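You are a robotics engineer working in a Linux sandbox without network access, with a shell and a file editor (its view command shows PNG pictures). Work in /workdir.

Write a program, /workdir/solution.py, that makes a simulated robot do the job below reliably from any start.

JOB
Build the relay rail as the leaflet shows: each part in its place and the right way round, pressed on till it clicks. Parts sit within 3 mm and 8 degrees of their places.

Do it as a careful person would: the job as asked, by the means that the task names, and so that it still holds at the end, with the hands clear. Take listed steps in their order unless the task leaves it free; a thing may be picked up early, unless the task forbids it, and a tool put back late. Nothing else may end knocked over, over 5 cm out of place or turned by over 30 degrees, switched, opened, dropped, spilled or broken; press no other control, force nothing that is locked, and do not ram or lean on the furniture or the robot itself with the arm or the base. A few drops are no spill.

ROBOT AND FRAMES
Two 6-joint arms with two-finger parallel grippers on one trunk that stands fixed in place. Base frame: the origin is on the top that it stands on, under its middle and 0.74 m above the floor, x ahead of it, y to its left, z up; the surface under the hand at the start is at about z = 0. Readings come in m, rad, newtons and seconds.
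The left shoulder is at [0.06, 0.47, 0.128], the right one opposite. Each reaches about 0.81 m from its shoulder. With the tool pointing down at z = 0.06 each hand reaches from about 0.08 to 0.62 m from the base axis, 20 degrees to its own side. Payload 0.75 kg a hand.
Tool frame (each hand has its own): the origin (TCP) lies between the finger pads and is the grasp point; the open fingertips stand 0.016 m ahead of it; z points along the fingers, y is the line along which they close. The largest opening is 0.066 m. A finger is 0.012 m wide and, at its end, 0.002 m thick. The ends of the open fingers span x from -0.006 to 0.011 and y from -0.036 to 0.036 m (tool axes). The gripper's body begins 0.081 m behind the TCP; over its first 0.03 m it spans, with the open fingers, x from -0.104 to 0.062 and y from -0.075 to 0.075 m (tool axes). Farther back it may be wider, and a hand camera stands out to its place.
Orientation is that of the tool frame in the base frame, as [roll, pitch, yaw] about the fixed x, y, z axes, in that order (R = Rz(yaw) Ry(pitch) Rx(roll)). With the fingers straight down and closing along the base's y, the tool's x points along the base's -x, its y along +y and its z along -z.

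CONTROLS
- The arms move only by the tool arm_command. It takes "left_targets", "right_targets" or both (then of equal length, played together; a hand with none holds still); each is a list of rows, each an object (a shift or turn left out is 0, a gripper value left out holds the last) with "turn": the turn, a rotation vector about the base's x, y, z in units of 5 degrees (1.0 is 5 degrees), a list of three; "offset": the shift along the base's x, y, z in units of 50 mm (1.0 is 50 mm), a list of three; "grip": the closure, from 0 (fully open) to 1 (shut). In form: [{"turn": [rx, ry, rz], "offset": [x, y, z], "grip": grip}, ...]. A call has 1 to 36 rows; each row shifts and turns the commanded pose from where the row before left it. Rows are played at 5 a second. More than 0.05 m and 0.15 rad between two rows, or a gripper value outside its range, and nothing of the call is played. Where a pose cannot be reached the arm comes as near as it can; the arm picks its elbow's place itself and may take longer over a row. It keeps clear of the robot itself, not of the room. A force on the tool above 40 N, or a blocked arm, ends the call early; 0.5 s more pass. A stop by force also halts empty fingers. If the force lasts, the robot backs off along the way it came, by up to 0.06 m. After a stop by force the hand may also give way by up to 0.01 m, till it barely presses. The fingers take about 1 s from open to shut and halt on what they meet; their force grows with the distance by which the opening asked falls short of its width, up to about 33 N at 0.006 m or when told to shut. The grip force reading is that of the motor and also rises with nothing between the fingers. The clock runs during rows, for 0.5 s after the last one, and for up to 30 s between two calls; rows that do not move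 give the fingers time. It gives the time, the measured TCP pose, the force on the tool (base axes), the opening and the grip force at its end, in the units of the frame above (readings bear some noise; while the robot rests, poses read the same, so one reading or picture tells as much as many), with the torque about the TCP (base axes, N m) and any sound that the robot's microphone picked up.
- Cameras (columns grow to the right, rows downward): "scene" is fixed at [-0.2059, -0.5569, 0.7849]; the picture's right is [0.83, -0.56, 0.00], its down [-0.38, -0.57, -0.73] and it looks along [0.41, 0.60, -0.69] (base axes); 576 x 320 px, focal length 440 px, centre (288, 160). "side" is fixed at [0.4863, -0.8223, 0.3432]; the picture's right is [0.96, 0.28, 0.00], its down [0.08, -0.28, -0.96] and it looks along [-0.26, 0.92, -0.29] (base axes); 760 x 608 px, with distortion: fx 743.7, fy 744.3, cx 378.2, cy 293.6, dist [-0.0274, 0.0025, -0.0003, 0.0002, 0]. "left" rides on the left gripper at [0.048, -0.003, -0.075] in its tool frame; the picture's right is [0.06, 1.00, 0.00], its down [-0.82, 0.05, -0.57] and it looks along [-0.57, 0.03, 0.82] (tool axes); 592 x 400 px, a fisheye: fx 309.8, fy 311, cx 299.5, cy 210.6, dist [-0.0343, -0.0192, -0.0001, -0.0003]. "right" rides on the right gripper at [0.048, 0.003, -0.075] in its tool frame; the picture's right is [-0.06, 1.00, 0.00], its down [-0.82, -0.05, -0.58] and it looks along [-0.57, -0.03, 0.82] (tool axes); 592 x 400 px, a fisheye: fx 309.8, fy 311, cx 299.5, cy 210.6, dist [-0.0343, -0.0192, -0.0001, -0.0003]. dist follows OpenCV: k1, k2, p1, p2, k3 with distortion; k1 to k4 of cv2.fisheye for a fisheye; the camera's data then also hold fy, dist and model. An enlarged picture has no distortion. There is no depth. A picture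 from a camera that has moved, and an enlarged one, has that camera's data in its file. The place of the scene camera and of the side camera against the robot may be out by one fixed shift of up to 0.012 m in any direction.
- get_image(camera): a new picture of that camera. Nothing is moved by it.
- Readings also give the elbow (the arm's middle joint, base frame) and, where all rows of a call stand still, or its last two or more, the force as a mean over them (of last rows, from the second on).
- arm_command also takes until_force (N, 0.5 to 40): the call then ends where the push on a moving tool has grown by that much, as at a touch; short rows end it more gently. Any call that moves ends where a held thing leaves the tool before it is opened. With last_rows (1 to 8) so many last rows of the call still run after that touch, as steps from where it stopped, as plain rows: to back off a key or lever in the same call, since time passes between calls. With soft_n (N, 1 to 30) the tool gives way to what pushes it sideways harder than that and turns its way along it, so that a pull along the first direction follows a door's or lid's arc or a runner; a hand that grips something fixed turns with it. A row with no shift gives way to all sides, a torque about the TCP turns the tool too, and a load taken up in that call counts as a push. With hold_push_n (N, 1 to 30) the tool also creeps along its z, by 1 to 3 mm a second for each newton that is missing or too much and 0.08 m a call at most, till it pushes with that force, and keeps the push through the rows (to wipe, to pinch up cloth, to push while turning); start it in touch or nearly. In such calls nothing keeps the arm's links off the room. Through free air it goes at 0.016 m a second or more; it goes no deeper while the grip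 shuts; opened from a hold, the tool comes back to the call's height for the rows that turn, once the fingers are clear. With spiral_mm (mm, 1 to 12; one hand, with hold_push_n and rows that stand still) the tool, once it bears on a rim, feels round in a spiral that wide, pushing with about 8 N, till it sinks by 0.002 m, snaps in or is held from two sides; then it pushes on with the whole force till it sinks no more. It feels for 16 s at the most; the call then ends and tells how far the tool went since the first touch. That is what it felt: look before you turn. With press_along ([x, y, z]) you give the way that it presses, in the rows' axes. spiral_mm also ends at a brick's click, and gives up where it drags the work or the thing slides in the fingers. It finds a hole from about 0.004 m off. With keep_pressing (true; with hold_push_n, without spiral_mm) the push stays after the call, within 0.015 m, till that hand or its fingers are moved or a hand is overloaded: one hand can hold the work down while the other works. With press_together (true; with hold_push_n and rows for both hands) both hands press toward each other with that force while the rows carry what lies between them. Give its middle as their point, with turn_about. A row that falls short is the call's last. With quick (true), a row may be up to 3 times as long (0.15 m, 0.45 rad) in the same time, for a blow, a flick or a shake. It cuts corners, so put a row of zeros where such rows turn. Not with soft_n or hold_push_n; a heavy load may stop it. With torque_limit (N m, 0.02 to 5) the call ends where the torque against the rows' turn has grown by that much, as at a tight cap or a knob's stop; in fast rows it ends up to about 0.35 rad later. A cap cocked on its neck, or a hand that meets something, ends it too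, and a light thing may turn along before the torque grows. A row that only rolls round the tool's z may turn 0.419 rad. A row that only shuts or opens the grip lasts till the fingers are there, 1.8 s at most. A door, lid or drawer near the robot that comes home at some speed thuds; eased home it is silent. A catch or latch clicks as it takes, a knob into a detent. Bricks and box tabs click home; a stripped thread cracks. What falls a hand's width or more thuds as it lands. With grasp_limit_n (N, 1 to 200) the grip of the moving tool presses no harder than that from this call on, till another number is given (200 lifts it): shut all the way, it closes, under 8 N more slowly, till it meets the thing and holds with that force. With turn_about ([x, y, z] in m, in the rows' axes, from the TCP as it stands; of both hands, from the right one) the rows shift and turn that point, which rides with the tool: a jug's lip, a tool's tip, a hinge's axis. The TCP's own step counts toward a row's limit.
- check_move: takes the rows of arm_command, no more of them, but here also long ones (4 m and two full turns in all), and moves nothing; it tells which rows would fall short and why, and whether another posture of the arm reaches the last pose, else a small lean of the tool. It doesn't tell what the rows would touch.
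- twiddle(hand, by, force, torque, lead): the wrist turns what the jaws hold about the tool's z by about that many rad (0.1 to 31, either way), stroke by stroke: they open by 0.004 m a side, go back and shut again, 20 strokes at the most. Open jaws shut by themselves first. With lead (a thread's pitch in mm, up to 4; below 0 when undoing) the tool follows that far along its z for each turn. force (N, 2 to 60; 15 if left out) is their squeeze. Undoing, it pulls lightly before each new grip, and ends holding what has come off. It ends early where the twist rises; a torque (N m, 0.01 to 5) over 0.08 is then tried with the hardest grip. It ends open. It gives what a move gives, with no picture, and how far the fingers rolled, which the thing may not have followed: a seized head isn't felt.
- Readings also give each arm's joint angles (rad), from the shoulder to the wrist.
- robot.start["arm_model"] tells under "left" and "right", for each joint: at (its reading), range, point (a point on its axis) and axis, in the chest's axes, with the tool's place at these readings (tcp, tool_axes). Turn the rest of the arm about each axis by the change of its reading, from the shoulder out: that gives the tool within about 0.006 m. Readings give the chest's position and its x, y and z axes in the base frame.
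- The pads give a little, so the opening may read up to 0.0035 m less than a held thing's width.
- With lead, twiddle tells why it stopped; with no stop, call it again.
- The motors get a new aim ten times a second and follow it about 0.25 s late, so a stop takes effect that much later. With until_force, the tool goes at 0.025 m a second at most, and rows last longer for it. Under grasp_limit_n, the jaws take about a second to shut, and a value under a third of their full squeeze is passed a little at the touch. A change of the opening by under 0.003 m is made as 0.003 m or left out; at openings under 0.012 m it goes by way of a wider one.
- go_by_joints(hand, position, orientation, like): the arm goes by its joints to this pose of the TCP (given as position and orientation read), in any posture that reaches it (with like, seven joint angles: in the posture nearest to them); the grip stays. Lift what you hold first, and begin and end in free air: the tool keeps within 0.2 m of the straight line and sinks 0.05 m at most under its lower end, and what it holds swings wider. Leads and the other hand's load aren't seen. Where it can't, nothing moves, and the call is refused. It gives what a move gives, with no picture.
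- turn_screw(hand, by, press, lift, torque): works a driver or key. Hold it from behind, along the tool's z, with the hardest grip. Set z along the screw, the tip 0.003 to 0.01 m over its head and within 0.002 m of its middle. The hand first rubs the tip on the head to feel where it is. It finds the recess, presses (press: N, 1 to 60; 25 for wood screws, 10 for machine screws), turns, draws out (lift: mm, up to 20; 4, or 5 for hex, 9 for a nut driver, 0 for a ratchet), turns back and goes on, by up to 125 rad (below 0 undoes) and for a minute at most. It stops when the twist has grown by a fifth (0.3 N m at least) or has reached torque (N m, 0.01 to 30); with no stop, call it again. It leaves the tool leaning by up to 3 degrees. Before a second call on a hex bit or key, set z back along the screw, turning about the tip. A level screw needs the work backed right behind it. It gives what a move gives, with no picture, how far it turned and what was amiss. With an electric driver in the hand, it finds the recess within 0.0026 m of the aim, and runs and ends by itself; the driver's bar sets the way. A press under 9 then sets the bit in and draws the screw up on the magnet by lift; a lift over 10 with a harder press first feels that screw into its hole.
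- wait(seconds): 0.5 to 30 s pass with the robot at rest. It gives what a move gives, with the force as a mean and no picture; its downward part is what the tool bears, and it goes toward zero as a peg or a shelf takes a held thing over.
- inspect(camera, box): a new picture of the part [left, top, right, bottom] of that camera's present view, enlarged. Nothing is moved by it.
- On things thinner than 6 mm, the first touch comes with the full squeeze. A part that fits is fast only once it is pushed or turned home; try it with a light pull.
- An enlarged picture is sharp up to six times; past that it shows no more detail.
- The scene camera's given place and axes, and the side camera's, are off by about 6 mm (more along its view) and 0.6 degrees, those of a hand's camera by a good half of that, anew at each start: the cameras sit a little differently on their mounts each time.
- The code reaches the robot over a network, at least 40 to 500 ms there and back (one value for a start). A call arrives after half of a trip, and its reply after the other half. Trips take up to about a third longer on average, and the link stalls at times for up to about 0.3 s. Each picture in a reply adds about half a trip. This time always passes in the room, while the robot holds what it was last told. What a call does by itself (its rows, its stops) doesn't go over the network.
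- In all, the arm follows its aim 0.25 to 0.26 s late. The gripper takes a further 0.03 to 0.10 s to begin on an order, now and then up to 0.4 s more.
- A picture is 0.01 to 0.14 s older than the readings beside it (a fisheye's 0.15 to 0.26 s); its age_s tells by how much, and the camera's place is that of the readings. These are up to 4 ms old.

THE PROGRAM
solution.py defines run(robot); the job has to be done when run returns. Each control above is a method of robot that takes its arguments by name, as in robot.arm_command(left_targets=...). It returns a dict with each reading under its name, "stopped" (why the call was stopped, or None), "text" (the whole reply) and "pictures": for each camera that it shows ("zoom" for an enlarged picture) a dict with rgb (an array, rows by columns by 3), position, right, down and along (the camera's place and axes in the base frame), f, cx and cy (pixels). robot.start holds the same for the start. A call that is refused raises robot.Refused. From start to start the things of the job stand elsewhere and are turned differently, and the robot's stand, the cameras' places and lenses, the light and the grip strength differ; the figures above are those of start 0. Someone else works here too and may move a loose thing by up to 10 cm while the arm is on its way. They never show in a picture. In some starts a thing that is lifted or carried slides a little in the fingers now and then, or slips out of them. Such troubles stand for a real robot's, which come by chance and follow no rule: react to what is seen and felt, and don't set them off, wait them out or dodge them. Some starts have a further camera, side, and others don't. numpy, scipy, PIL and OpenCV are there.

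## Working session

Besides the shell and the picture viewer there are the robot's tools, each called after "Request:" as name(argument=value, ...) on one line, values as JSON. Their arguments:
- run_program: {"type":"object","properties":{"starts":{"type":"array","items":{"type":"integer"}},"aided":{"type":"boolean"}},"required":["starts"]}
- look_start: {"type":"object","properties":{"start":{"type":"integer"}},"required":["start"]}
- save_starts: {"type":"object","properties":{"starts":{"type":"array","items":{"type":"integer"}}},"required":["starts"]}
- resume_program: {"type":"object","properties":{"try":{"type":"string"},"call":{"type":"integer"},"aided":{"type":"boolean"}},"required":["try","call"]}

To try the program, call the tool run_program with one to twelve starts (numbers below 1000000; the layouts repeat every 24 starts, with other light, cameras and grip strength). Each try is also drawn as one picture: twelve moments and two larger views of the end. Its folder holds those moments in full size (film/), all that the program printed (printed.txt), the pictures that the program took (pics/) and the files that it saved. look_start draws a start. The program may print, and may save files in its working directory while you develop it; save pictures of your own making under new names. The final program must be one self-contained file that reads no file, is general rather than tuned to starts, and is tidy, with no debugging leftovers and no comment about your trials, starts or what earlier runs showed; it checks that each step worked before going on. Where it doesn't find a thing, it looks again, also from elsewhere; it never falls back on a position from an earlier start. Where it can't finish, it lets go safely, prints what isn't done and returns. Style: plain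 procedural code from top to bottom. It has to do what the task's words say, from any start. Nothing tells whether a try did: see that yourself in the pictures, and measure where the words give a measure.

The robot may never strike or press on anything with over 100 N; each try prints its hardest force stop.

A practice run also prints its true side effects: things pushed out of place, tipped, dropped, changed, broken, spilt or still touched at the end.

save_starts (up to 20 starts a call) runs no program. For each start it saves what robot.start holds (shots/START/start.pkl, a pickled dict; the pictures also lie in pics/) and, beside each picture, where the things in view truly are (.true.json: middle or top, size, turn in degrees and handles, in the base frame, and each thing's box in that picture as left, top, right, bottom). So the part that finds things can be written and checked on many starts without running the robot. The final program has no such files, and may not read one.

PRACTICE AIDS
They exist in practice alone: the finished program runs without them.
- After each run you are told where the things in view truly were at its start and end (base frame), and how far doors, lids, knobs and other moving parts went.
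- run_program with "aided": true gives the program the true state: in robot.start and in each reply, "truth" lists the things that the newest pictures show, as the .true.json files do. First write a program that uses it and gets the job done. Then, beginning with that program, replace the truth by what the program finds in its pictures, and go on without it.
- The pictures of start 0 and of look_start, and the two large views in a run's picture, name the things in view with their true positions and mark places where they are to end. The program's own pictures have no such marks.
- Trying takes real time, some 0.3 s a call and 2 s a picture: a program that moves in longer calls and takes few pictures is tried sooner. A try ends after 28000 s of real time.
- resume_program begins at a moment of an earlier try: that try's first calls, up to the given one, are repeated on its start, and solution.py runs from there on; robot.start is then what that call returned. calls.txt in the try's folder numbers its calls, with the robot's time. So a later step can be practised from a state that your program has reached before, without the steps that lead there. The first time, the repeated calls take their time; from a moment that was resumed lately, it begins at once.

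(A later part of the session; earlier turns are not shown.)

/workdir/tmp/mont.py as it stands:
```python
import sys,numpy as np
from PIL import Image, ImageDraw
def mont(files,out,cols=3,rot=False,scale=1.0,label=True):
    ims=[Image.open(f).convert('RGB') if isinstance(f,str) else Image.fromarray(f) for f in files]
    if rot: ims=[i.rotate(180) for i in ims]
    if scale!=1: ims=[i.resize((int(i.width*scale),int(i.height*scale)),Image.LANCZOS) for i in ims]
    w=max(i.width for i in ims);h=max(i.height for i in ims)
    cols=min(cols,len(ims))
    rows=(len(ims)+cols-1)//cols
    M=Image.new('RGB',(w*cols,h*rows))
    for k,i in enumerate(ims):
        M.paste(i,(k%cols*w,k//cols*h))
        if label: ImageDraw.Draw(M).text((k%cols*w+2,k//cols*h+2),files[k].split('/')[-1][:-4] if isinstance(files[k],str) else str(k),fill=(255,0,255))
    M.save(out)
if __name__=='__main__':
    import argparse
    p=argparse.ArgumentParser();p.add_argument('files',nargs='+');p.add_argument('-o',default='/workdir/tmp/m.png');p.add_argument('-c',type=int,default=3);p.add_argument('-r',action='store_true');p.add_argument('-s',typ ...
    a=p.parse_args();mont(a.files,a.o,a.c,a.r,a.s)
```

```bash
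cd /workdir && cat src/a_geometry.py src/b_shapes.py src/c_vision.py
```

```text
"""Builds the relay rail: finds each part with the hand cameras, stands it up, and presses it into its place.

Lengths are in mm, angles in rad, and poses are 4 x 4 matrices. A part's own frame has x along the rail,
y toward the back of the plate and z up.
"""
import itertools

import cv2
import numpy as np
from scipy.optimize import least_squares
from scipy.spatial import ConvexHull

cv2.setNumThreads(1)
DEG = np.pi / 180


# ---------------------------------------------------------------- geometry

def unit(v):
    return v / (np.linalg.norm(v, axis=-1, keepdims=True) + 1e-12)


def dot(a, b):
    return np.einsum("...i,...i->...", a, b)


def cross(a, b):
    return a[..., [1, 2, 0]] * b[..., [2, 0, 1]] - a[..., [2, 0, 1]] * b[..., [1, 2, 0]]


def shift(x, y, z):
    pose = np.eye(4)
    pose[:3, 3] = x, y, z
    return pose


def turn(x, y, z):
    pose = np.eye(4)
    pose[:3, :3] = cv2.Rodrigues(np.array([x, y, z], float))[0]
    return pose


def rotation_vector(rotation):
    axis = np.array([rotation[2, 1] - rotation[1, 2], rotation[0, 2] - rotation[2, 0], rotation[1, 0] - rotation[0, 1]])
    sine, cosine = np.linalg.norm(axis) / 2, (np.trace(rotation) - 1) / 2
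    if cosine < -0.999:
        return cv2.Rodrigues(np.ascontiguousarray(rotation))[0].ravel()
    return unit(axis) * np.arctan2(sine, cosine)


def inverse(pose):
    return np.linalg.inv(pose)


def carry(pose, points):
    return np.asarray(points, float) @ pose[:3, :3].T + pose[:3, 3]


def nudged(pose, step):
    """The pose shifted by step[:3] and turned about its own origin by step[3:], both in the outer axes."""
    out = turn(*step[3:]) @ pose
    out[:3, 3] = pose[:3, 3] + step[:3]
    return out


def difference(pose, base):
    """The step that takes base to pose."""
    return np.r_[pose[:3, 3] - base[:3, 3], rotation_vector(pose[:3, :3] @ base[:3, :3].T)]


def apart(pose, base):
    step = difference(pose, base)
    return np.linalg.norm(step[:3]), np.linalg.norm(step[3:])


def span(size):
    return (-size / 2, size / 2) if np.isscalar(size) else size


def box(x, y, z):
    """Corners of a box; each side is a width about zero or a pair of limits."""
    return np.array(list(itertools.product(span(x), span(y), span(z))), float)


def planes_of(corners):
    planes = ConvexHull(corners).equations
    return planes[np.unique(np.round(planes, 4) + 0.0, axis=0, return_index=True)[1]]


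def stack_planes(groups):
    """Convex solids as one array [solid, plane, 4]; short lists are filled up with repeats."""
    most = max(len(group) for group in groups)
    return np.array([group[np.arange(most) % len(group)] for group in groups])


def outside_by(solids, points):
    """How far each point lies outside each convex solid, by the solid's planes."""
    count, most = solids.shape[:2]
    flat = solids.reshape(-1, 4)
    return (flat[:, :3] @ points.T + flat[:, 3:]).reshape(count, most, -1).max(1).T


def hidden(solids, points, eye, slack=0.25):
    """Which points have one of the convex solids between them and the eye."""
    count, most = solids.shape[:2]
    flat = solids.reshape(-1, 4)
    here = (flat[:, :3] @ points.T + flat[:, 3:] + slack).astype(np.float32)
    there = (flat[:, :3] @ eye + flat[:, 3] + slack).astype(np.float32)[:, None]
    fall = here - there + np.float32(1e-6)
    share = here / fall
    enter = np.where(fall > 0, share, 0).reshape(count, most, -1).max(1)
    leave = np.where(fall < 0, share, 1).reshape(count, most, -1).min(1)
    return (np.maximum(enter, 0) < np.minimum(leave, 1)).any(0)


# ---------------------------------------------------------------- shapes

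COLOURS = ["any", "line", "table", "plate", "rail", "wood", "hole", "black", "grey", "white", "beige", "red", "orange",
           "yellow", "green", "jade", "blue", "teal", "navy", "copper", "finger"]
COLOUR = {name: number for number, name in enumerate(COLOURS)}


def solid(colour, corners, bevel=0.0):
    return {"colour": COLOUR[colour], "corners": corners, "planes": planes_of(corners), "bevel": bevel}


def plug(colour, x, y, z, chamfer=(1.5, 2.5)):
    """A block whose lower end is chamfered all round."""
    (x0, x1), (y0, y1), (cut, rise) = span(x), span(y), chamfer
    tip = box((x0 + cut, x1 - cut), (y0 + cut, y1 - cut), (z[0], z[0]))[::2]
    return solid(colour, np.vstack([box(x, y, (z[0] + rise, z[1])), tip]))


def mark(colour, ground, x, y, z, side=None):
    """A flat rectangle on a face; the face's coordinate is given as a list of one number."""
    sides = [x, y, z]
    axis = next(k for k in range(3) if isinstance(sides[k], list))
    level = sides[axis][0]
    sides[axis] = (level, level)
    corners = np.unique(box(*sides), axis=0)[[0, 1, 3, 2]]
    normal = np.eye(3)[axis] * (side or np.sign(level))
    return {"colour": COLOUR[colour], "ground": COLOUR[ground], "corners": corners, "normal": normal}


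def along(a, b, spacing, trim=0.0):
    length = np.linalg.norm(b - a)
    count = max(1, round((length - 2 * trim) / spacing))
    return a + unit(b - a) * (trim + (np.arange(count)[:, None] + 0.5) / count * (length - 2 * trim))


def paint(marks, points, normal, colour):
    """The colours that points of a face have under the marks."""
    colours = np.full(len(points), colour)
    for item in marks:
        if item["normal"] @ normal > 0.9 and item["colour"] != COLOUR["line"]:
            slack = 0.3 * np.abs(item["normal"])
            within = (points > item["corners"].min(0) - slack) & (points < item["corners"].max(0) + slack)
            colours[within.all(1)] = item["colour"]
    return colours


def make_shape(solids, marks=(), spacing=2.0, clear=()):
    """Samples the edges and faces of a union of convex solids. Clear solids fill space but hide nothing."""
    planes = stack_planes([item["planes"] for item in solids])
    edges, faces = [], []

    def filled(points):
        return outside_by(planes, points).min(1) < 0

    def add_edge(points, tangent, wings, normals, colours, bevel):
        if len(points):
            sides = [paint(marks, points + 0.3 * wings[k], normals[k], colours[k]) if colours[k] != COLOUR["line"]
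                     else np.full(len(points), colours[k]) for k in (0, 1)]
            shared = np.tile(np.r_[tangent, np.ravel(wings), np.ravel(normals), bevel], (len(points), 1))
            edges.append(np.column_stack([points, shared, *sides]))

    for item in list(solids) + list(clear):
        corners, colour = item["corners"], item["colour"]
        touching = np.abs(item["planes"][:, :3] @ corners.T + item["planes"][:, 3:]) < 0.02
        for i, j in itertools.combinations(range(len(touching)), 2):
            ends = corners[touching[i] & touching[j]]
            if len(ends) != 2:
                continue
            n1, n2 = item["planes"][i, :3], item["planes"][j, :3]
            w1, w2 = unit(n1 * (n1 @ n2) - n2), unit(n2 * (n1 @ n2) - n1)
            points, tangent = along(ends[0], ends[1], spacing, 0.4), unit(ends[1] - ends[0])
            over1, over2 = filled(points + 0.15 * (n1 + w1)), filled(points + 0.15 * (n2 + w2))
            beyond = filled(points + 0.15 * (n1 + n2))
            add_edge(points[~(over1 | over2 | beyond)], tangent, (w1, w2), (n1, n2), (colour, colour), item["bevel"])
            for covered, free, wing, normal in ((over1, over2, w2, n2), (over2, over1, w1, n1)):
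                for corner in (True, False):
                    chosen = points[covered & ~free & (beyond == corner)]
                    if len(chosen):
                        other = solids[outside_by(planes, chosen[:1] - 0.15 * (wing + normal)).argmin()]["colour"]
                        if corner:
                            add_edge(chosen, tangent, (wing, normal), (normal, wing), (colour, other), 0)
                        elif other > colour:
                            add_edge(chosen, tangent, (wing, -wing), (normal, normal), (colour, other), 0)
        for plane, on_plane in zip(item["planes"], touching):
            normal, ring = plane[:3], corners[on_plane]
            first = unit(cross(normal, np.eye(3)[np.abs(normal).argmin()]))
            axes = np.array([first, cross(normal, first)])
            flat = ring @ axes.T
            grid = [along(flat.min(0)[[k]], flat.max(0)[[k]], 2 * spacing)[:, 0] for k in (0, 1)]
            points = np.array(list(itertools.product(*grid))) @ axes - plane[3] * normal
            points = points[(outside_by(item["planes"][None], points)[:, 0] < 0.02) & ~filled(points + 0.15 * normal)]
            faces.append(np.column_stack([points, np.tile(normal, (len(points), 1)), paint(marks, points, normal, colour)]))
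    for item in marks:
        normal, middle = item["normal"], item["corners"].mean(0)
        for a, b in zip(item["corners"], np.roll(item["corners"], 1, 0)):
            points, inward = along(a, b, spacing, 0.4), unit(middle - (a + b) / 2)
            points = points[filled(points - 0.3 * inward - 0.3 * normal) & ~filled(points + 0.3 * normal)]
            add_edge(points, unit(b - a), (inward, -inward), (normal, normal), (item["colour"], item["ground"]), 0)
    edges, faces = np.vstack(edges), np.vstack(faces)
    everything = list(solids) + list(clear)
    corners = np.vstack([item["corners"] for item in everything])
    return {"edge": edges[:, :3], "tangent": edges[:, 3:6], "wings": edges[:, 6:12].reshape(-1, 2, 3),
            "normals": edges[:, 12:18].reshape(-1, 2, 3), "bevel": edges[:, 18], "sides": edges[:, 19:].astype(int),
            "face": faces[:, :3], "facing": faces[:, 3:6], "tint": faces[:, 6].astype(int),
            "opaque": planes, "solids": stack_planes([item["planes"] for item in everything]),
            "hulls": [item["corners"] for item in everything], "corners": corners,
            "middle": (corners.min(0) + corners.max(0)) / 2, "size": np.ptp(corners, axis=0), "spacing": spacing}


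def placed(solids, pose):
    return solids @ inverse(pose)


PLATE_TOP, RAIL_TOP = 8.0, 15.5
FIELDS = [(-124.2, 10), (-110.8, 16), (-94.4, 16), (-78.0, 16), (-61.6, 16), (-44.2, 18), (-9.2, 36), (35.8, 38),
          (76.8, 28), (108.8, 20), (124.2, 10)]


def plate_shape():
    solids = [solid("plate", box(302.4, 120, (0, PLATE_TOP)), 0.5), solid("rail", box(278.4, 25, (PLATE_TOP, 9)))]
    for wall, flange in (((12.5, 13.5), (13.5, 17.5)), ((-13.5, -12.5), (-17.5, -13.5))):
        solids.append(solid("rail", box(278.4, wall, (PLATE_TOP, RAIL_TOP))))
        solids.append(solid("rail", box(278.4, flange, (RAIL_TOP - 1, RAIL_TOP))))
    marks = [mark("yellow", "plate", 260, (-59, -52), [PLATE_TOP + 0.1])]
    marks += [mark("any", "rail", (x - 7.5, x + 7.5), 5, [9.1]) for x in range(-125, 126, 25)]
    marks += [mark("line", "line", (x - width / 2, x + width / 2), 90, [PLATE_TOP + 0.1]) for x, width in FIELDS]
    return make_shape(solids, marks, 7.0)


# ---------------------------------------------------------------- vision

TONE = np.array([[1.6, 0, 1 / 3], [-1.6, -1.2, 1 / 3], [0, 1.2, 1 / 3]], np.float32)


def table_colour(rgb, cast=None):
    """The colour of the table top in a picture, given roughly the camera's cast, and the share that it covers."""
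    pixels = cv2.resize(rgb, None, fx=0.2, fy=0.2, interpolation=cv2.INTER_AREA).reshape(-1, 3) + 1.0
    pixels = pixels[(pixels[:, 1] > 55) & (pixels[:, 1] < 245)]
    hue = np.log(pixels[:, [0, 2]] / pixels[:, [1]])
    if cast is None:
        greenness = -hue @ [0.65, 0.35]
        chosen = (greenness > 0.06) & (greenness < 0.2) & (np.abs(hue[:, 0] - hue[:, 1] - 0.08) < 0.2)
    else:
        chosen = np.abs(hue - np.log(cast[[0, 2]] / cast[1])).max(1) < 0.03
    return (np.median(pixels[chosen], 0), chosen.mean()) if chosen.sum() > 20 else (cast, 0.0)


def make_view(rgb, table, pose, focal, centre):
    """A pinhole picture as two hues and a brightness, all zero on the table top, at five scales."""
    tones = np.log((rgb.astype(np.float32) / table.astype(np.float32) + 0.18) / 1.18) @ TONE
    levels = [cv2.GaussianBlur(tones, (0, 0), 0.7)]
    for _ in range(4):
        levels.append(cv2.pyrDown(levels[-1]))
    return {"levels": levels, "pose": pose, "focal": focal, "centre": np.array(centre, float), "blocked": None}


def pixels_of(view, points):
    local = (points - view["pose"][:3, 3]) @ view["pose"][:3, :3]
    return local[..., :2] / np.maximum(local[..., 2:], 1) * view["focal"] + view["centre"]


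def rays_of(view, pixels):
    flat = (np.asarray(pixels, float) - view["centre"]) / view["focal"]
    return np.concatenate([flat, np.ones_like(flat[..., :1])], -1) @ view["pose"][:3, :3].T


def in_sight(view, pixels, margin=2):
    height, width = view["levels"][0].shape[:2]
    seen = (pixels > margin).all(-1) & (pixels < [width - 1 - margin, height - 1 - margin]).all(-1)
    if view["blocked"] is not None:
        cells = np.clip(pixels, 0, [width - 1, height - 1]).astype(int)
        seen &= view["blocked"][cells[..., 1], cells[..., 0]] == 0
    return seen


def sample(view, pixels, level):
    spots = (pixels / 2 ** level).astype(np.float32)
    return cv2.remap(view["levels"][level], spots, None, cv2.INTER_LINEAR, borderMode=cv2.BORDER_REPLICATE)


def likeness(colours, tones):
    return np.ones(tones.shape[:-1], np.float32)


def outline(shape, pose, view, screens=None):
    """The shape's edge samples that the view shows, with the colours expected before and behind each edge."""
    camera = inverse(view["pose"]) @ pose
    eye = inverse(camera)[:3, 3]
    sight = unit(eye - shape["edge"])
    facing = dot(shape["normals"], sight[:, None])
    local = carry(camera, shape["edge"])
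    pixels = local[:, :2] / np.maximum(local[:, 2:], 1) * view["focal"] + view["centre"]
    keep = np.flatnonzero((facing.max(1) > 0.12) & (local[:, 2] > 15) & in_sight(view, pixels))
    keep = keep[~hidden(shape["opaque"], shape["edge"][keep], eye)] if len(keep) else keep
    if screens is not None and len(keep):
        keep = keep[~hidden(screens, carry(pose, shape["edge"][keep]), view["pose"][:3, 3])]
    sight, facing, tangent, wings = sight[keep], facing[keep], shape["tangent"][keep], shape["wings"][keep]
    across = cross(tangent, sight)
    weight = np.linalg.norm(across, axis=1)
    rows = np.arange(len(keep))
    front = facing.argmax(1)
    across = unit(across) * -np.sign(dot(across, wings[rows, front]))[:, None]
    rim = facing.min(1) < 0.03
    normals = shape["normals"][keep]
    inset = -shape["bevel"][keep] * np.abs(dot(normals, across[:, None])).min(1) * rim
    points = shape["edge"][keep] + inset[:, None] * across
    local = carry(camera, points)
    direction = unit((across @ camera[:3, :3].T)[:, :2])
    slope = np.column_stack([direction, -dot(direction, local[:, :2]) / local[:, 2]]) * (view["focal"] / local[:, 2:])
    behind = np.where(rim, -1, shape["sides"][keep, 1 - front])
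    return {"points": carry(pose, points), "pixels": local[:, :2] / local[:, 2:] * view["focal"] + view["centre"],
            "direction": direction, "slope": slope @ view["pose"][:3, :3].T, "before": shape["sides"][keep, front],
            "behind": behind, "weight": weight, "index": keep}


def edge_responses(view, lines, level, reach):
    """How much each place across each edge looks like that edge, from 0 to 1, in steps of one pixel of the level."""
    steps = np.arange(-reach - 2, reach + 3) * 2.0 ** level
    spots = lines["pixels"][:, None] + steps[:, None] * lines["direction"][:, None]
    sideways = (lines["direction"] @ [[0, 1], [-1, 0]] * 1.5 * 2 ** level)[:, None]
    tones = (sample(view, spots, level) + sample(view, spots + sideways, level) + sample(view, spots - sideways, level)) / 3
    change = np.linalg.norm(tones[:, 3:-1] - tones[:, 1:-3], axis=2)
    dip = np.maximum(np.minimum(tones[:, 4:, 2], tones[:, :-4, 2]) - tones[:, 2:-2, 2], 0) * 2
    strength = np.where((lines["before"] == COLOUR["line"])[:, None], dip, change)
    before = likeness(lines["before"][:, None], tones[:, :-4])
    rim = lines["behind"] < 0
    behind = likeness(np.where(rim, 0, lines["behind"])[:, None], tones[:, 4:])
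    return strength, (0.1 + 0.9 * before) * (0.1 + 0.9 * behind)


def edge_peaks(view, lines, level, reach):
    """The places (in pixels) and qualities of the best three edges across each sample."""
    strength, match = edge_responses(view, lines, level, reach + 1)
    left, middle, right = strength[:, :-2], strength[:, 1:-1], strength[:, 2:]
    quality = np.where((middle > left) & (middle >= right), middle ** 2 / (middle ** 2 + 0.05 ** 2) * match[:, 1:-1], 0)
    quality *= (middle / (cv2.dilate(middle, np.ones((1, 7), np.uint8)) + 1e-6)) ** 0.5
    place = np.arange(-reach, reach + 1) + 0.5 * (right - left) / np.maximum(2 * middle - left - right, 1e-6)
    best = np.argsort(-quality, axis=1)[:, :3]
    return np.take_along_axis(np.clip(place, -99, 99), best, 1) * 2 ** level, np.take_along_axis(quality, best, 1)


def fit_pose(shape, pose, views, doubt, prior=None, screens=None):
    """Moves a pose that may be off by doubt (mm) till the shape's edges lie on those in the views.

    prior is a pose of the shape's middle with a 6 x 6 weight. Returns the pose, a score from 0 to 1 and the
    6 x 6 weight that the pictures give the result.
    """
    middle = shift(*shape["middle"])
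    centred = pose @ middle
    anchor, firmness = (prior[0] @ middle, prior[1]) if prior else (centred, np.diag([0.002] * 3 + [2.0] * 3))
    scales = [view["focal"] / max(carry(inverse(view["pose"]), centred[:3, 3])[2], 60) for view in views]
    score, certainty, finest = 0.0, np.zeros((6, 6)), 0
    while finest < 2:
        finest += doubt * max(scales) < 5
        rows, places, qualities, weights, widths, grains = [], [], [], [], [], []
        for view, scale in zip(views, scales):
            lines = outline(shape, centred @ inverse(middle), view, screens)
            if len(lines["index"]) < 4:
                continue
            level = int(np.clip(np.ceil(np.log2(max(doubt * scale, 1) / 10)), 0, 4))
            place, quality = edge_peaks(view, lines, level, int(np.clip(doubt * scale / 2 ** level + 2, 4, 14)))
            rows.append(np.hstack([lines["slope"], cross(lines["points"] - centred[:3, 3], lines["slope"])]))
            places.append(place)
            qualities.append(quality)
            weights.append(lines["weight"] * np.where(lines["before"] == lines["behind"], 0.5, 1))
            widths.append(np.full(len(place), max(doubt * scale * 0.6, 2.0)))
            grains.append(np.full(len(place), max(2 ** level, 0.2 * scale)))
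        if not rows:
            return pose, 0.0, certainty
        rows, places, qualities = np.vstack(rows), np.vstack(places), np.vstack(qualities)
        weights, widths, grains = np.concatenate(weights), np.concatenate(widths), np.concatenate(grains)
        step, away = np.zeros(6), difference(centred, anchor)
        for narrowing in (1.0, 0.85, 0.7, 0.6, 0.5, 0.4):
            width = np.maximum(widths * narrowing, grains)
            misses = places - (rows @ step)[:, None]
            votes = qualities * np.exp(-0.5 * (misses / width[:, None]) ** 2)
            shares = votes / (votes.sum(1, keepdims=True) + 0.3) * (weights / width ** 2)[:, None]
            certainty = (rows.T * shares.sum(1)) @ rows
            step += np.linalg.solve(certainty + firmness, rows.T @ (shares * misses).sum(1) - firmness @ (away + step))
        centred = nudged(centred, step)
        score = float(votes.max(1) @ weights / (weights.sum() + 3))
        doubt *= 0.45
    return centred @ inverse(middle), score, certainty
```

```bash
cd /workdir && cat dev/lib.py dev/base0.py tmp/cal2.py
```

```text
import glob,sys,pickle,time,os,json
sys.path.insert(0,'/workdir/tmp')
os.environ.setdefault('OPENBLAS_NUM_THREADS','1')
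for _f in sorted(glob.glob('/workdir/src/*.py')): exec(compile(open(_f).read(),_f,'exec'))
from mont import mont
from scipy.spatial.transform import Rotation as Rot
np.set_printoptions(precision=2,suppress=True,linewidth=170)
def rawpose(pic):
    T=np.eye(4);u,s,v=np.linalg.svd(np.array([pic['right'],pic['down'],pic['along']]).T);T[:3,:3]=u@v;T[:3,3]=np.array(pic['position'])*1000;return T
def rawview(pic,pose=None,cast=None):
    t,m=table_colour(pic['rgb'],cast)
    if t is None: t=np.array([130.,140,120])
    v=make_view(pic['rgb'],t,rawpose(pic) if pose is None else pose,pic['f'],(pic['cx']-.5,pic['cy']-.5));v['rgb']=pic['rgb'];return v
def draw(view,items,s=1,screens=None,gamma=.7):
    im=(255*(view['rgb']/255)**gamma).astype(np.uint8)
    im=cv2.resize(im,None,fx=s,fy=s,interpolation=cv2.INTER_CUBIC)
    for k,it in enumerate(items):
        col=it[2] if len(it)>2 else (255,0,255)
        for p in outline(it[0],it[1],view,screens)['pixels']:
            cv2.circle(im,tuple(np.round(((p+.5)*s-.5)*16).astype(int).tolist()),20,col,-1,cv2.LINE_AA,4)
    return im
import numpy as np, pickle, time, cv2
from scipy.spatial.transform import Rotation as Rot
def project(pic,P):
    P=np.atleast_2d(P)-pic['position']
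    x=P@pic['right'];y=P@pic['down'];z=P@pic['along']
    m=pic.get('model')
    if m=='fisheye':
        r=np.hypot(x,y)+1e-12;th=np.arctan2(r,z);k=pic['dist']
        td=th*(1+k[0]*th**2+k[1]*th**4+k[2]*th**6+k[3]*th**8)
        a=x/r*td;b=y/r*td
    elif m=='radial':
        a=x/z;b=y/z;k=pic['dist'];r2=a*a+b*b;s=1+k[0]*r2+k[1]*r2*r2
        a,b=a*s+2*k[2]*a*b+k[3]*(r2+2*a*a),b*s+k[2]*(r2+2*b*b)+2*k[3]*a*b
    else: a=x/z;b=y/z
    return np.stack([a*pic['f']+pic['cx'],b*pic.get('fy',pic['f'])+pic['cy']],1)
def pose(r,h): return np.array(r[h+'_position']),Rot.from_euler('xyz',r[h+'_orientation']).as_matrix()
def down(yaw=0,pitch=0):
    return Rot.from_euler('z',yaw,degrees=True).as_matrix()@Rot.from_euler('y',-pitch,degrees=True).as_matrix()@np.diag([-1.,1,-1])
def rows(p0,R0,p1,R1,grip=None,step=.03):
    rv=Rot.from_matrix(R1@R0.T).as_rotvec()
    n=int(max(1,np.ceil(np.linalg.norm(p1-p0)/step),np.ceil(np.linalg.norm(rv)/.12)))
    row={'offset':((p1-p0)/n/.05).tolist(),'turn':(np.degrees(rv)/n/5).tolist()}
    if grip is not None: row['grip']=grip
    return [row]*n
def zoom(robot,cam,pic,P,size):
    P=np.array(P,float)
    c=project(pic,P)[0]; d=np.linalg.norm(P-pic['position']); h=pic['f']*size/d/2
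    H,W=pic['rgb'].shape[:2]
    box=[max(0,c[0]-h),max(0,c[1]-h),min(W,c[0]+h),min(H,c[1]+h)]
    try: return robot.inspect(camera=cam,box=[int(v) for v in box])['pictures']['zoom']
    except robot.Refused as e: print('refused',e)
SH={'left':np.array([.06,.47,.128]),'right':np.array([.06,-.47,.128])}
SG={'left':np.array([-1,1,1,-1,1,-1.]),'right':np.ones(6)}
LO=np.array([-3.054,-1.815,.035,-3.054,-1.833,-3.054]);HI=np.array([3.054,1.2217,3.107,3.054,2.199,3.054])
def Rz(a): c,s=np.cos(a),np.sin(a);return np.array([[c,-s,0],[s,c,0],[0,0,1.]])
def Ry(a): c,s=np.cos(a),np.sin(a);return np.array([[c,0,s],[0,1.,0],[-s,0,c]])
def Rx(a): c,s=np.cos(a),np.sin(a);return np.array([[1.,0,0],[0,c,-s],[0,s,c]])
def joints(r,h): return np.array(r[h+'_joint angles'])[[0,1,3,4,5,6]]*SG[h]
def fk(q,h):
    R1=Rz(q[0])@Ry(q[1]);e=SH[h]+R1@[.05955,0,.3];R2=R1@Ry(q[2]);w=e+R2[:,2]*.3
    R=R2@Rz(q[3])@Ry(q[4])@Rz(q[5]);return w+R[:,2]*.19975,R
def ik(p,R,h):
    w=p-R[:,2]*.19975-SH[h];q0=np.arctan2(w[1],w[0]);r=np.hypot(w[0],w[1]);d=np.linalg.norm(w);L=np.hypot(.05955,.3);o=np.arctan2(.05955,.3)
    c=(d*d-L*L-.09)/(.6*L)
    if abs(c)>1: return None
    b=np.arccos(c);q1=np.arctan2(r,w[2])-np.arctan2(.3*np.sin(b),L+.3*c)-o;q2=b+o
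    M=(Rz(q0)@Ry(q1+q2)).T@R
    q=np.array([q0,q1,q2,np.arctan2(M[1,2],M[0,2]),np.arccos(np.clip(M[2,2],-1,1)),np.arctan2(M[2,1],-M[2,0])])
    return q if np.all(q>LO+.03) and np.all(q<HI-.03) else None
import sys;sys.path.insert(0,'/workdir/dev')
from lib import *
import base0 as b0
def FK(q,h):
    p,R=b0.fk(q,h);T=np.eye(4);T[:3,:3]=R;T[:3,3]=p*1000;return T
def RP(r,h):
    p,R=b0.pose(r,h);T=np.eye(4);T[:3,:3]=R;T[:3,3]=p*1000;return T
def torques(q):
    R0=b0.Rz(q[0]);R1=R0@b0.Ry(q[1]);e=R1@[.05955,0,.3];R2=R1@b0.Ry(q[2]);w=e+R2[:,2]*.3;R3=R2@b0.Rz(q[3]);R4=R3@b0.Ry(q[4]);R=R4@b0.Rz(q[5])
    ms=[(R1@[.005,0,.2],.8,1),(e+R2[:,2]*.11,.32,2),(e+R2[:,2]*.25,.41,3),(w+R[:,2]*.05,.11,4),(w+R@[-.005,0,.11],.6,5)]
    ax=[np.array([0,0,1.]),R0[:,1],R0[:,1],R2[:,2],R3[:,1],R4[:,2]];pt=[0*e,0*e,e,w,w,w]
    return np.array([sum(np.cross(p-pt[j],[0,0,-9.81*m])@ax[j] for p,m,k in ms if k>=j) for j in range(6)])
if __name__=='__main__':
  for st in (4,7):
    out=[o for o in pickle.load(open(f'tmp/cal{st}.pkl','rb')) if o[3]>.62]
    Q=[b0.joints(o[1],o[0]) for o in out];TQ=[torques(q) for q in Q]
    M={h:inverse(RP(o[1],h))@o[5] for o in out for h in [o[0]]}
    for mode in (0,1,2):
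        def res(x,full=False):
            P=shift(275+x[0],x[1],0)@turn(0,0,-90*DEG+x[2]);rr=[]
            for o,q,tq in zip(out,Q,TQ):
                y=x[3:27] if o[0]=='left' else x[27:51]
                T=FK(q+y[:6]+(mode>0)*y[12:18]*tq+(mode>1)*y[18:24]*np.tanh(tq/.05),o[0])@nudged(M[o[0]],y[6:12])
                d=difference(T@o[2],P);rr.append(d*[1,1,1,200,200,200])
            if full: return np.array(rr)
            pr=np.r_[[.05]*6,[3]*3,[.006]*3,[.1]*6,[.05]*6]
            return np.r_[np.ravel(rr),x[3:27]/pr,x[27:]/pr]
        s=least_squares(res,np.zeros(51),x_scale='jac');R=res(s.x,True)
        print(st,mode,len(out),'plate',s.x[:3]*[1,1,57.3],'rms',R.std(0))
        if mode:
            for y in (s.x[3:27],s.x[27:]): print('  off',y[:6]/DEG,'cam',y[6:9],y[9:12]/DEG,'\n  comp',y[12:18]/DEG,'bl',y[18:]/DEG)
```

```bash
cd /workdir && cat tmp/mont.py tmp/cal1.py tmp/ctl.py tmp/room.py | head -120; cat solution.py | head -60; ls shots/0 shots/0/pics
```

```text
import sys,numpy as np
from PIL import Image, ImageDraw
def mont(files,out,cols=3,rot=False,scale=1.0,label=True):
    ims=[Image.open(f).convert('RGB') if isinstance(f,str) else Image.fromarray(f) for f in files]
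    if rot: ims=[i.rotate(180) for i in ims]
    if scale!=1: ims=[i.resize((int(i.width*scale),int(i.height*scale)),Image.LANCZOS) for i in ims]
    w=max(i.width for i in ims);h=max(i.height for i in ims)
    cols=min(cols,len(ims))
    rows=(len(ims)+cols-1)//cols
    M=Image.new('RGB',(w*cols,h*rows))
    for k,i in enumerate(ims):
        M.paste(i,(k%cols*w,k//cols*h))
        if label: ImageDraw.Draw(M).text((k%cols*w+2,k//cols*h+2),files[k].split('/')[-1][:-4] if isinstance(files[k],str) else str(k),fill=(255,0,255))
    M.save(out)
if __name__=='__main__':
    import argparse
    p=argparse.ArgumentParser();p.add_argument('files',nargs='+');p.add_argument('-o',default='/workdir/tmp/m.png');p.add_argument('-c',type=int,default=3);p.add_argument('-r',action='store_true');p.add_argument('-s',type=float,default=1)
    a=p.parse_args();mont(a.files,a.o,a.c,a.r,a.s)
import sys;sys.path.insert(0,'/workdir/dev')
from lib import *
import base0
t=time.time();PL=plate_shape();print(time.time()-t,len(PL['edge']))
def template():
    im=np.zeros((140,320,3),np.float32)
    def r(x0,x1,y0,y1,c): im[int(70+y0):int(70+y1),int(160+x0):int(160+x1)]=c
    r(-151,151,-60,60,(.18,0.05,.2));r(-139,139,-17,17,(.2,0,.35));r(-130,130,-59,-52,(.45,-1,.05))
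    for x in range(-125,126,25): r(x-7,x+8,-2,3,(.15,0,-.6))
    return cv2.GaussianBlur(cv2.resize(im,None,fx=.5,fy=.5,interpolation=cv2.INTER_AREA),(0,0),1.2)
TP=template()
def coarse(view,pose,angs):
    a,b=np.meshgrid(np.arange(-130,130)*2.+1,np.arange(-80,80)*2.+1);best=(-1,)
    for ang in angs:
        P=pose@turn(0,0,ang*DEG);px=pixels_of(view,carry(P,np.stack([a,b,a*0+8],-1).reshape(-1,3))).reshape(*a.shape,2)
        im=sample(view,px,2)*in_sight(view,px)[...,None];im[...,2]=np.maximum(im[...,2],-.5)
        sc=cv2.matchTemplate(im,TP,cv2.TM_CCORR);y,x=np.unravel_index(sc.argmax(),sc.shape)
        if sc[y,x]>best[0]: best=(sc[y,x],P@shift((x-50)*2,(y-45)*2,0))
    return best[1]
for st in (4,7):
    p,tiles,log,shots=pickle.load(open(f'runs/008_start{st}/cal.pkl','rb'))
    out=[];ims=[];t=time.time()
    for h,r,pic,z in shots:
        v=rawview(z)
        P=coarse(v,shift(275,0,0)@turn(0,0,-90*DEG),range(-12,13,3))
        P,sc,C=fit_pose(PL,P,[v],8)
        P,sc,C=fit_pose(PL,P,[v],3)
        for rep in range(3):
            if sc>.64: break
            c=[(P,sc,C)]
            for dx in (0,-25,25,-12,12,-50,50):
                c.append(fit_pose(PL,fit_pose(PL,P@shift(dx,0,0),[v],9)[0],[v],3))
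                if c[-1][1]>.66: break
            P,sc,C=max(c,key=lambda a:a[1])
        P,sc,C=fit_pose(PL,P,[v],2)
        out.append((h,r,inverse(v['pose'])@P,sc,C,v['pose'],P))
        ims.append(draw(v,[(PL,P)]))
    print(time.time()-t,np.array([o[3] for o in out]))
    pickle.dump(out,open(f'tmp/cal{st}.pkl','wb'))
mont(ims[::20],'tmp/m.png',3)
import sys;sys.path.insert(0,"/workdir/tmp")
from cal2 import *
for st,h in ((7,'left'),(7,'right'),(4,'right')):
    log=[l for l in pickle.load(open(f'runs/008_start{st}/cal.pkl','rb'))[2] if l[0]==h]
    X=[];E=[];prev=None
    for l in log:
        if l[1]=='cal': 
            p0,R0=prev[2];p1,R1=l[2];rv=Rot.from_matrix(R1@R0.T).as_rotvec();n=len(b0.rows(p0,R0,p1,R1));t=1-1/n
            v=b0.ik(p1,R1,h)-b0.ik(p0*(1-t)+p1*t,Rot.from_rotvec(rv*t).as_matrix()@R0,h)
        if l[1]=='wait':
            q=b0.joints(l[3],h);X.append((torques(q),v));E.append(q-b0.ik(*l[2],h))
        prev=l
    X=np.array(X);E=np.array(E)*1000
    print(st,h)
    for j in range(6):
        A=np.c_[np.ones(len(E)),X[:,0,j],np.tanh(X[:,1,j]/.003)];c=np.linalg.lstsq(A,E[:,j],rcond=None)[0]
        print('  ',j,'const,grav,fric',c,'res %.1f'%(E[:,j]-A@c).std(),'tq',X[:,0,j].min().round(2),X[:,0,j].max().round(2))
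import sys;sys.path.insert(0,"/workdir/dev")
from lib import *
import base0 as b0
ims=[];allp=[]
for st in range(24):
    s=pickle.load(open(f'shots/{st}/start.pkl','rb'));p=s['pictures']['scene']
    Y,X=np.meshgrid(.8-np.arange(320)*.005,.9-np.arange(230)*.005)
    uv=b0.project(p,np.stack([X,Y,X*0],-1).reshape(-1,3)).reshape(*X.shape,2).astype(np.float32)
    im=cv2.remap(p['rgb'],uv,None,cv2.INTER_LINEAR)
    for y in (.6,0,-.4): cv2.line(im,(int((.8-y)/.005),0),(int((.8-y)/.005),999),(255,0,255))
    for x in (0,.5): cv2.line(im,(0,int((.9-x)/.005)),(999,int((.9-x)/.005)),(255,0,255))
    ims.append(im)
    th={}
    for f in glob.glob(f'shots/{st}/pics/*.true.json'):
        for t in json.load(open(f))['things']: th[(t['name'],tuple(t['centre']))]=t
    allp+=[(st,t) for t in th.values()]
mont(ims,'tmp/m.png',6)
pickle.dump(allp,open('tmp/truth.pkl','wb'))
for key in sorted(set((t['name'],t['size'][0]) for s,t in allp)):
    L=[(s,t) for s,t in allp if (t['name'],t['size'][0])==key];c=np.array([t['centre'] for s,t in L])*1000
    from collections import Counter
    com=Counter((t['tilt'],tuple(t['foot_top_z'])) for s,t in L).most_common(1)[0]
    print(key,c.min(0)[:2],c.max(0)[:2],com,[(s,t['tilt'],*[round(1000*v) for v in t['foot_top_z']]) for s,t in L if (t['tilt'],tuple(t['foot_top_z']))!=com[0] and not(t['tilt']==90 and t['foot_top_z']==[.008,.018])])
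import numpy as np, pickle, time, cv2
from scipy.spatial.transform import Rotation as Rot
def project(pic,P):
    P=np.atleast_2d(P)-pic['position']
    x=P@pic['right'];y=P@pic['down'];z=P@pic['along']
    m=pic.get('model')
    if m=='fisheye':
        r=np.hypot(x,y)+1e-12;th=np.arctan2(r,z);k=pic['dist']
        td=th*(1+k[0]*th**2+k[1]*th**4+k[2]*th**6+k[3]*th**8)
        a=x/r*td;b=y/r*td
    elif m=='radial':
        a=x/z;b=y/z;k=pic['dist'];r2=a*a+b*b;s=1+k[0]*r2+k[1]*r2*r2
        a,b=a*s+2*k[2]*a*b+k[3]*(r2+2*a*a),b*s+k[2]*(r2+2*b*b)+2*k[3]*a*b
    else: a=x/z;b=y/z
    return np.stack([a*pic['f']+pic['cx'],b*pic.get('fy',pic['f'])+pic['cy']],1)
def pose(r,h): return np.array(r[h+'_position']),Rot.from_euler('xyz',r[h+'_orientation']).as_matrix()
def down(yaw=0,pitch=0):
    return Rot.from_euler('z',yaw,degrees=True).as_matrix()@Rot.from_euler('y',-pitch,degrees=True).as_matrix()@np.diag([-1.,1,-1])
def rows(p0,R0,p1,R1,grip=None,step=.03):
    rv=Rot.from_matrix(R1@R0.T).as_rotvec()
    n=int(max(1,np.ceil(np.linalg.norm(p1-p0)/step),np.ceil(np.linalg.norm(rv)/.12)))
    row={'offset':((p1-p0)/n/.05).tolist(),'turn':(np.degrees(rv)/n/5).tolist()}
    if grip is not None: row['grip']=grip
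    return [row]*n
def zoom(robot,cam,pic,P,size):
    P=np.array(P,float)
    c=project(pic,P)[0]; d=np.linalg.norm(P-pic['position']); h=pic['f']*size/d/2
    H,W=pic['rgb'].shape[:2]
    box=[max(0,c[0]-h),max(0,c[1]-h),min(W,c[0]+h),min(H,c[1]+h)]
    try: return robot.inspect(camera=cam,box=[int(v) for v in box])['pictures']['zoom']
    except robot.Refused as e: print('refused',e)
SH={'left':np.array([.06,.47,.128]),'right':np.array([.06,-.47,.128])}
SG={'left':np.array([-1,1,1,-1,1,-1.]),'right':np.ones(6)}
LO=np.array([-3.054,-1.815,.035,-3.054,-1.833,-3.054]);HI=np.array([3.054,1.2217,3.107,3.054,2.199,3.054])
def Rz(a): c,s=np.cos(a),np.sin(a);return np.array([[c,-s,0],[s,c,0],[0,0,1.]])
def Ry(a): c,s=np.cos(a),np.sin(a);return np.array([[c,0,s],[0,1.,0],[-s,0,c]])
def Rx(a): c,s=np.cos(a),np.sin(a);return np.array([[1.,0,0],[0,c,-s],[0,s,c]])
def joints(r,h): return np.array(r[h+'_joint angles'])[[0,1,3,4,5,6]]*SG[h]
def fk(q,h):
    R1=Rz(q[0])@Ry(q[1]);e=SH[h]+R1@[.05955,0,.3];R2=R1@Ry(q[2]);w=e+R2[:,2]*.3
    R=R2@Rz(q[3])@Ry(q[4])@Rz(q[5]);return w+R[:,2]*.19975,R
def ik(p,R,h):
    w=p-R[:,2]*.19975-SH[h];q0=np.arctan2(w[1],w[0]);r=np.hypot(w[0],w[1]);d=np.linalg.norm(w);L=np.hypot(.05955,.3);o=np.arctan2(.05955,.3)
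    c=(d*d-L*L-.09)/(.6*L)
    if abs(c)>1: return None
    b=np.arccos(c);q1=np.arctan2(r,w[2])-np.arctan2(.3*np.sin(b),L+.3*c)-o;q2=b+o
    M=(Rz(q0)@Ry(q1+q2)).T@R
    q=np.array([q0,q1,q2,np.arctan2(M[1,2],M[0,2]),np.arccos(np.clip(M[2,2],-1,1)),np.arctan2(M[2,1],-M[2,0])])
    return q if np.all(q>LO+.03) and np.all(q<HI-.03) else None
def run(robot):
    r=robot.start;shots=[];own=[]
    cmd={h:pose(r,h) for h in SH}
    def go(h,p,R,**kw):
        rs=rows(*cmd[h],np.array(p,float),R);cmd[h]=(np.array(p,float),R)
        r=robot.arm_command(**{h+'_targets':rs},**kw);r.pop('truth',None)
        return r
    go('left',[.33,.4,.25],down())
    p=robot.get_image(camera='side')['pictures']['side']
    P=np.array([.33,-.27,.17]);d=P+[0,0,.04]-p['position'];d/=np.linalg.norm(d)
    z=np.array([0,0,-1.]);z-=d*(z@d);z/=np.linalg.norm(z)
shots/0:
pics
start.pkl

shots/0/pics:
000_left.json
000_left.png
000_left.true.json
000_right.json
000_right.png
000_right.true.json
000_scene.json
000_scene.png
000_scene.true.json
000_side.json
000_side.png
000_side.true.json
```

View /workdir/start0/pics/000_scene.png

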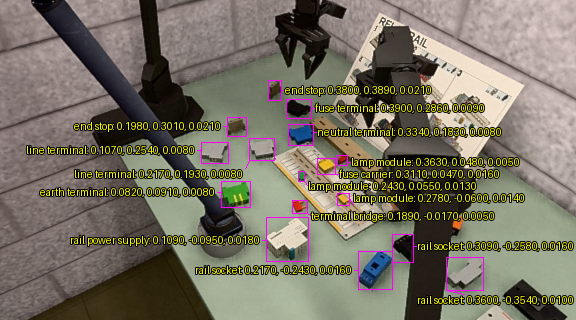

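```bash
cd /workdir
python -c "
import pickle,numpy as np
p,t,log,sh=pickle.load(open('runs/008_start7/cal.pkl','rb'))
print(log[3][3]['text'])
for st in range(0,24,2):
    s=pickle.load(open(f'shots/{st}/start.pkl','rb'))
    print(st,s['chest position'],s['left_position'],s['right_position'],s['left_orientation'],{k:(v['rgb'].shape[:2],round(v['f']),round(v['cx']),round(v['cy']),v.get('model')) for k,v in s['pictures'].items() if k in('left','right')})
print(s['arm_model']['left'])
"
```

```text
time_s: 14.2
left_position: [0.2693, 0.0628, 0.1331]
left_orientation: [-3.133, 0.03, -1.574]
left_ft_force: [-6.0, 10.7, -2.6]
left_wrist_torque: [-0.04, -0.12, -0.01]
left_opening: 0.066
left_grip_force: 0.0
left_joint angles: [1.105, 0.38, 0.0, 1.363, -0.021, 1.419, 2.674]
left_elbow: [0.1349, 0.3211, 0.384]
right_position: [0.2478, -0.5993, 0.3036]
right_orientation: [3.126, 0.002, 3.14]
right_ft_force: [-3.5, 3.1, -5.7]
right_wrist_torque: [-0.25, -0.22, -0.1]
right_opening: 0.066
right_grip_force: 0.0
right_joint angles: [-0.614, -0.396, 0.0, 1.712, 0.014, 1.833, -0.611]
right_elbow: [0.0102, -0.4351, 0.428]
left joints allow a turn about the tool's z of: [5.585, -0.349]
chest position: [0.0, 0.0, 0.1278]
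chest axes: [[1.0, 0.0, 0.0], [0.0, 1.0, 0.0], [0.0, 0.0, 1.0]]
0 [0.0, 0.0, 0.1279] [0.3116, 0.1651, 0.2392] [0.3423, -0.0827, 0.2107] [3.131, -0.009, 3.14] {'right': ((400, 592), 310, 300, 211, 'fisheye'), 'left': ((400, 592), 310, 300, 211, 'fisheye')}
2 [0.0001, -0.0001, 0.128] [0.2934, 0.1973, 0.2791] [0.352, -0.0271, 0.2096] [3.129, -0.009, 3.138] {'right': ((400, 592), 310, 300, 211, 'fisheye'), 'left': ((400, 592), 310, 300, 211, 'fisheye')}
4 [0.0001, 0.0, 0.1281] [0.3773, 0.177, 0.2113] [0.3433, -0.078, 0.2103] [3.131, -0.01, 3.138] {'right': ((400, 592), 310, 300, 211, 'fisheye'), 'left': ((400, 592), 310, 300, 211, 'fisheye')}
6 [0.0001, 0.0002, 0.1279] [0.3113, 0.28, 0.3022] [0.3433, -0.0802, 0.2103] [3.133, -0.01, -3.141] {'right': ((400, 592), 310, 300, 211, 'fisheye'), 'left': ((400, 592), 310, 300, 211, 'fisheye')}
8 [-0.0003, -0.0001, 0.1279] [0.333, 0.4544, 0.2602] [0.3951, -0.4687, 0.2027] [3.138, -0.012, -3.141] {'right': ((400, 592), 310, 300, 211, 'fisheye'), 'left': ((400, 592), 310, 300, 211, 'fisheye')}
10 [0.0001, -0.0001, 0.128] [0.3743, 0.1835, 0.2116] [0.3369, -0.1032, 0.2351] [3.129, -0.012, 3.138] {'right': ((400, 592), 310, 300, 211, 'fisheye'), 'left': ((400, 592), 310, 300, 211, 'fisheye')}
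12 [-0.0001, 0.0, 0.1282] [0.3231, 0.3247, 0.2383] [0.2887, 0.0109, 0.2095] [3.135, -0.009, 3.142] {'right': ((400, 592), 310, 300, 211, 'fisheye'), 'left': ((400, 592), 310, 300, 211, 'fisheye')}
14 [0.0, -0.0001, 0.1281] [0.2911, 0.2016, 0.2921] [0.3378, -0.0991, 0.2104] [3.131, -0.009, 3.14] {'right': ((400, 592), 310, 300, 211, 'fisheye'), 'left': ((400, 592), 310, 300, 211, 'fisheye')}
16 [0.0001, -0.0001, 0.1281] [0.3062, 0.1768, 0.262] [0.3402, -0.0918, 0.2104] [3.128, -0.009, 3.138] {'right': ((400, 592), 310, 300, 211, 'fisheye'), 'left': ((400, 592), 310, 300, 211, 'fisheye')}
18 [-0.0002, -0.0001, 0.128] [0.2694, 0.2304, 0.3086] [0.3518, -0.0328, 0.21] [3.129, -0.009, 3.14] {'right': ((400, 592), 310, 300, 211, 'fisheye'), 'left': ((400, 592), 310, 300, 211, 'fisheye')}
20 [0.0001, -0.0, 0.128] [0.3229, 0.3297, 0.2815] [0.2887, -0.0094, 0.2099] [3.133, -0.012, 3.141] {'right': ((400, 592), 310, 300, 211, 'fisheye'), 'left': ((400, 592), 310, 300, 211, 'fisheye')}
22 [-0.0001, 0.0, 0.1279] [0.3779, 0.3035, 0.2356] [0.3442, -0.0769, 0.2106] [3.135, -0.012, 3.14] {'right': ((400, 592), 310, 300, 211, 'fisheye'), 'left': ((400, 592), 310, 300, 211, 'fisheye')}
{'at': [0.48363, 0.00855, 0.0, 1.53641, -0.00105, 1.61146, 0.48014], 'range': [[-3.05433, 3.05433], [-1.81514, 1.22173], [0.0, 0.0], [0.03491, 3.10669], [-3.05433, 3.05433], [-1.8326, 2.19911], [-3.05433, 3.05433]], 'point': [[0.06, 0.47, -0.048], [0.06, 0.47, 0.0], [0.06, 0.47, 0.0], [0.115, 0.4411, 0.2995], [0.292, 0.3482, 0.3047], [0.3805, 0.3017, 0.3073], [0.3792, 0.3025, 0.2026]], 'axis': [[0.0, 0.0, -1.0], [0.465, 0.8853, 0.0], [0.0, 0.0, 0.0], [0.465, 0.8853, 0.0], [-0.885, 0.4648, -0.0259], [0.4649, 0.8853, 0.001], [0.0126, -0.0078, 0.9999]], 'slides': [False, False, False, False, False, False, False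], 'tcp': [0.378, 0.3032, 0.1076], 'tool_axes': [[-0.9999, 0.0025, 0.0119], [0.0026, 1.0, 0.0077], [-0.0119, 0.0078, -0.9999]]}
```

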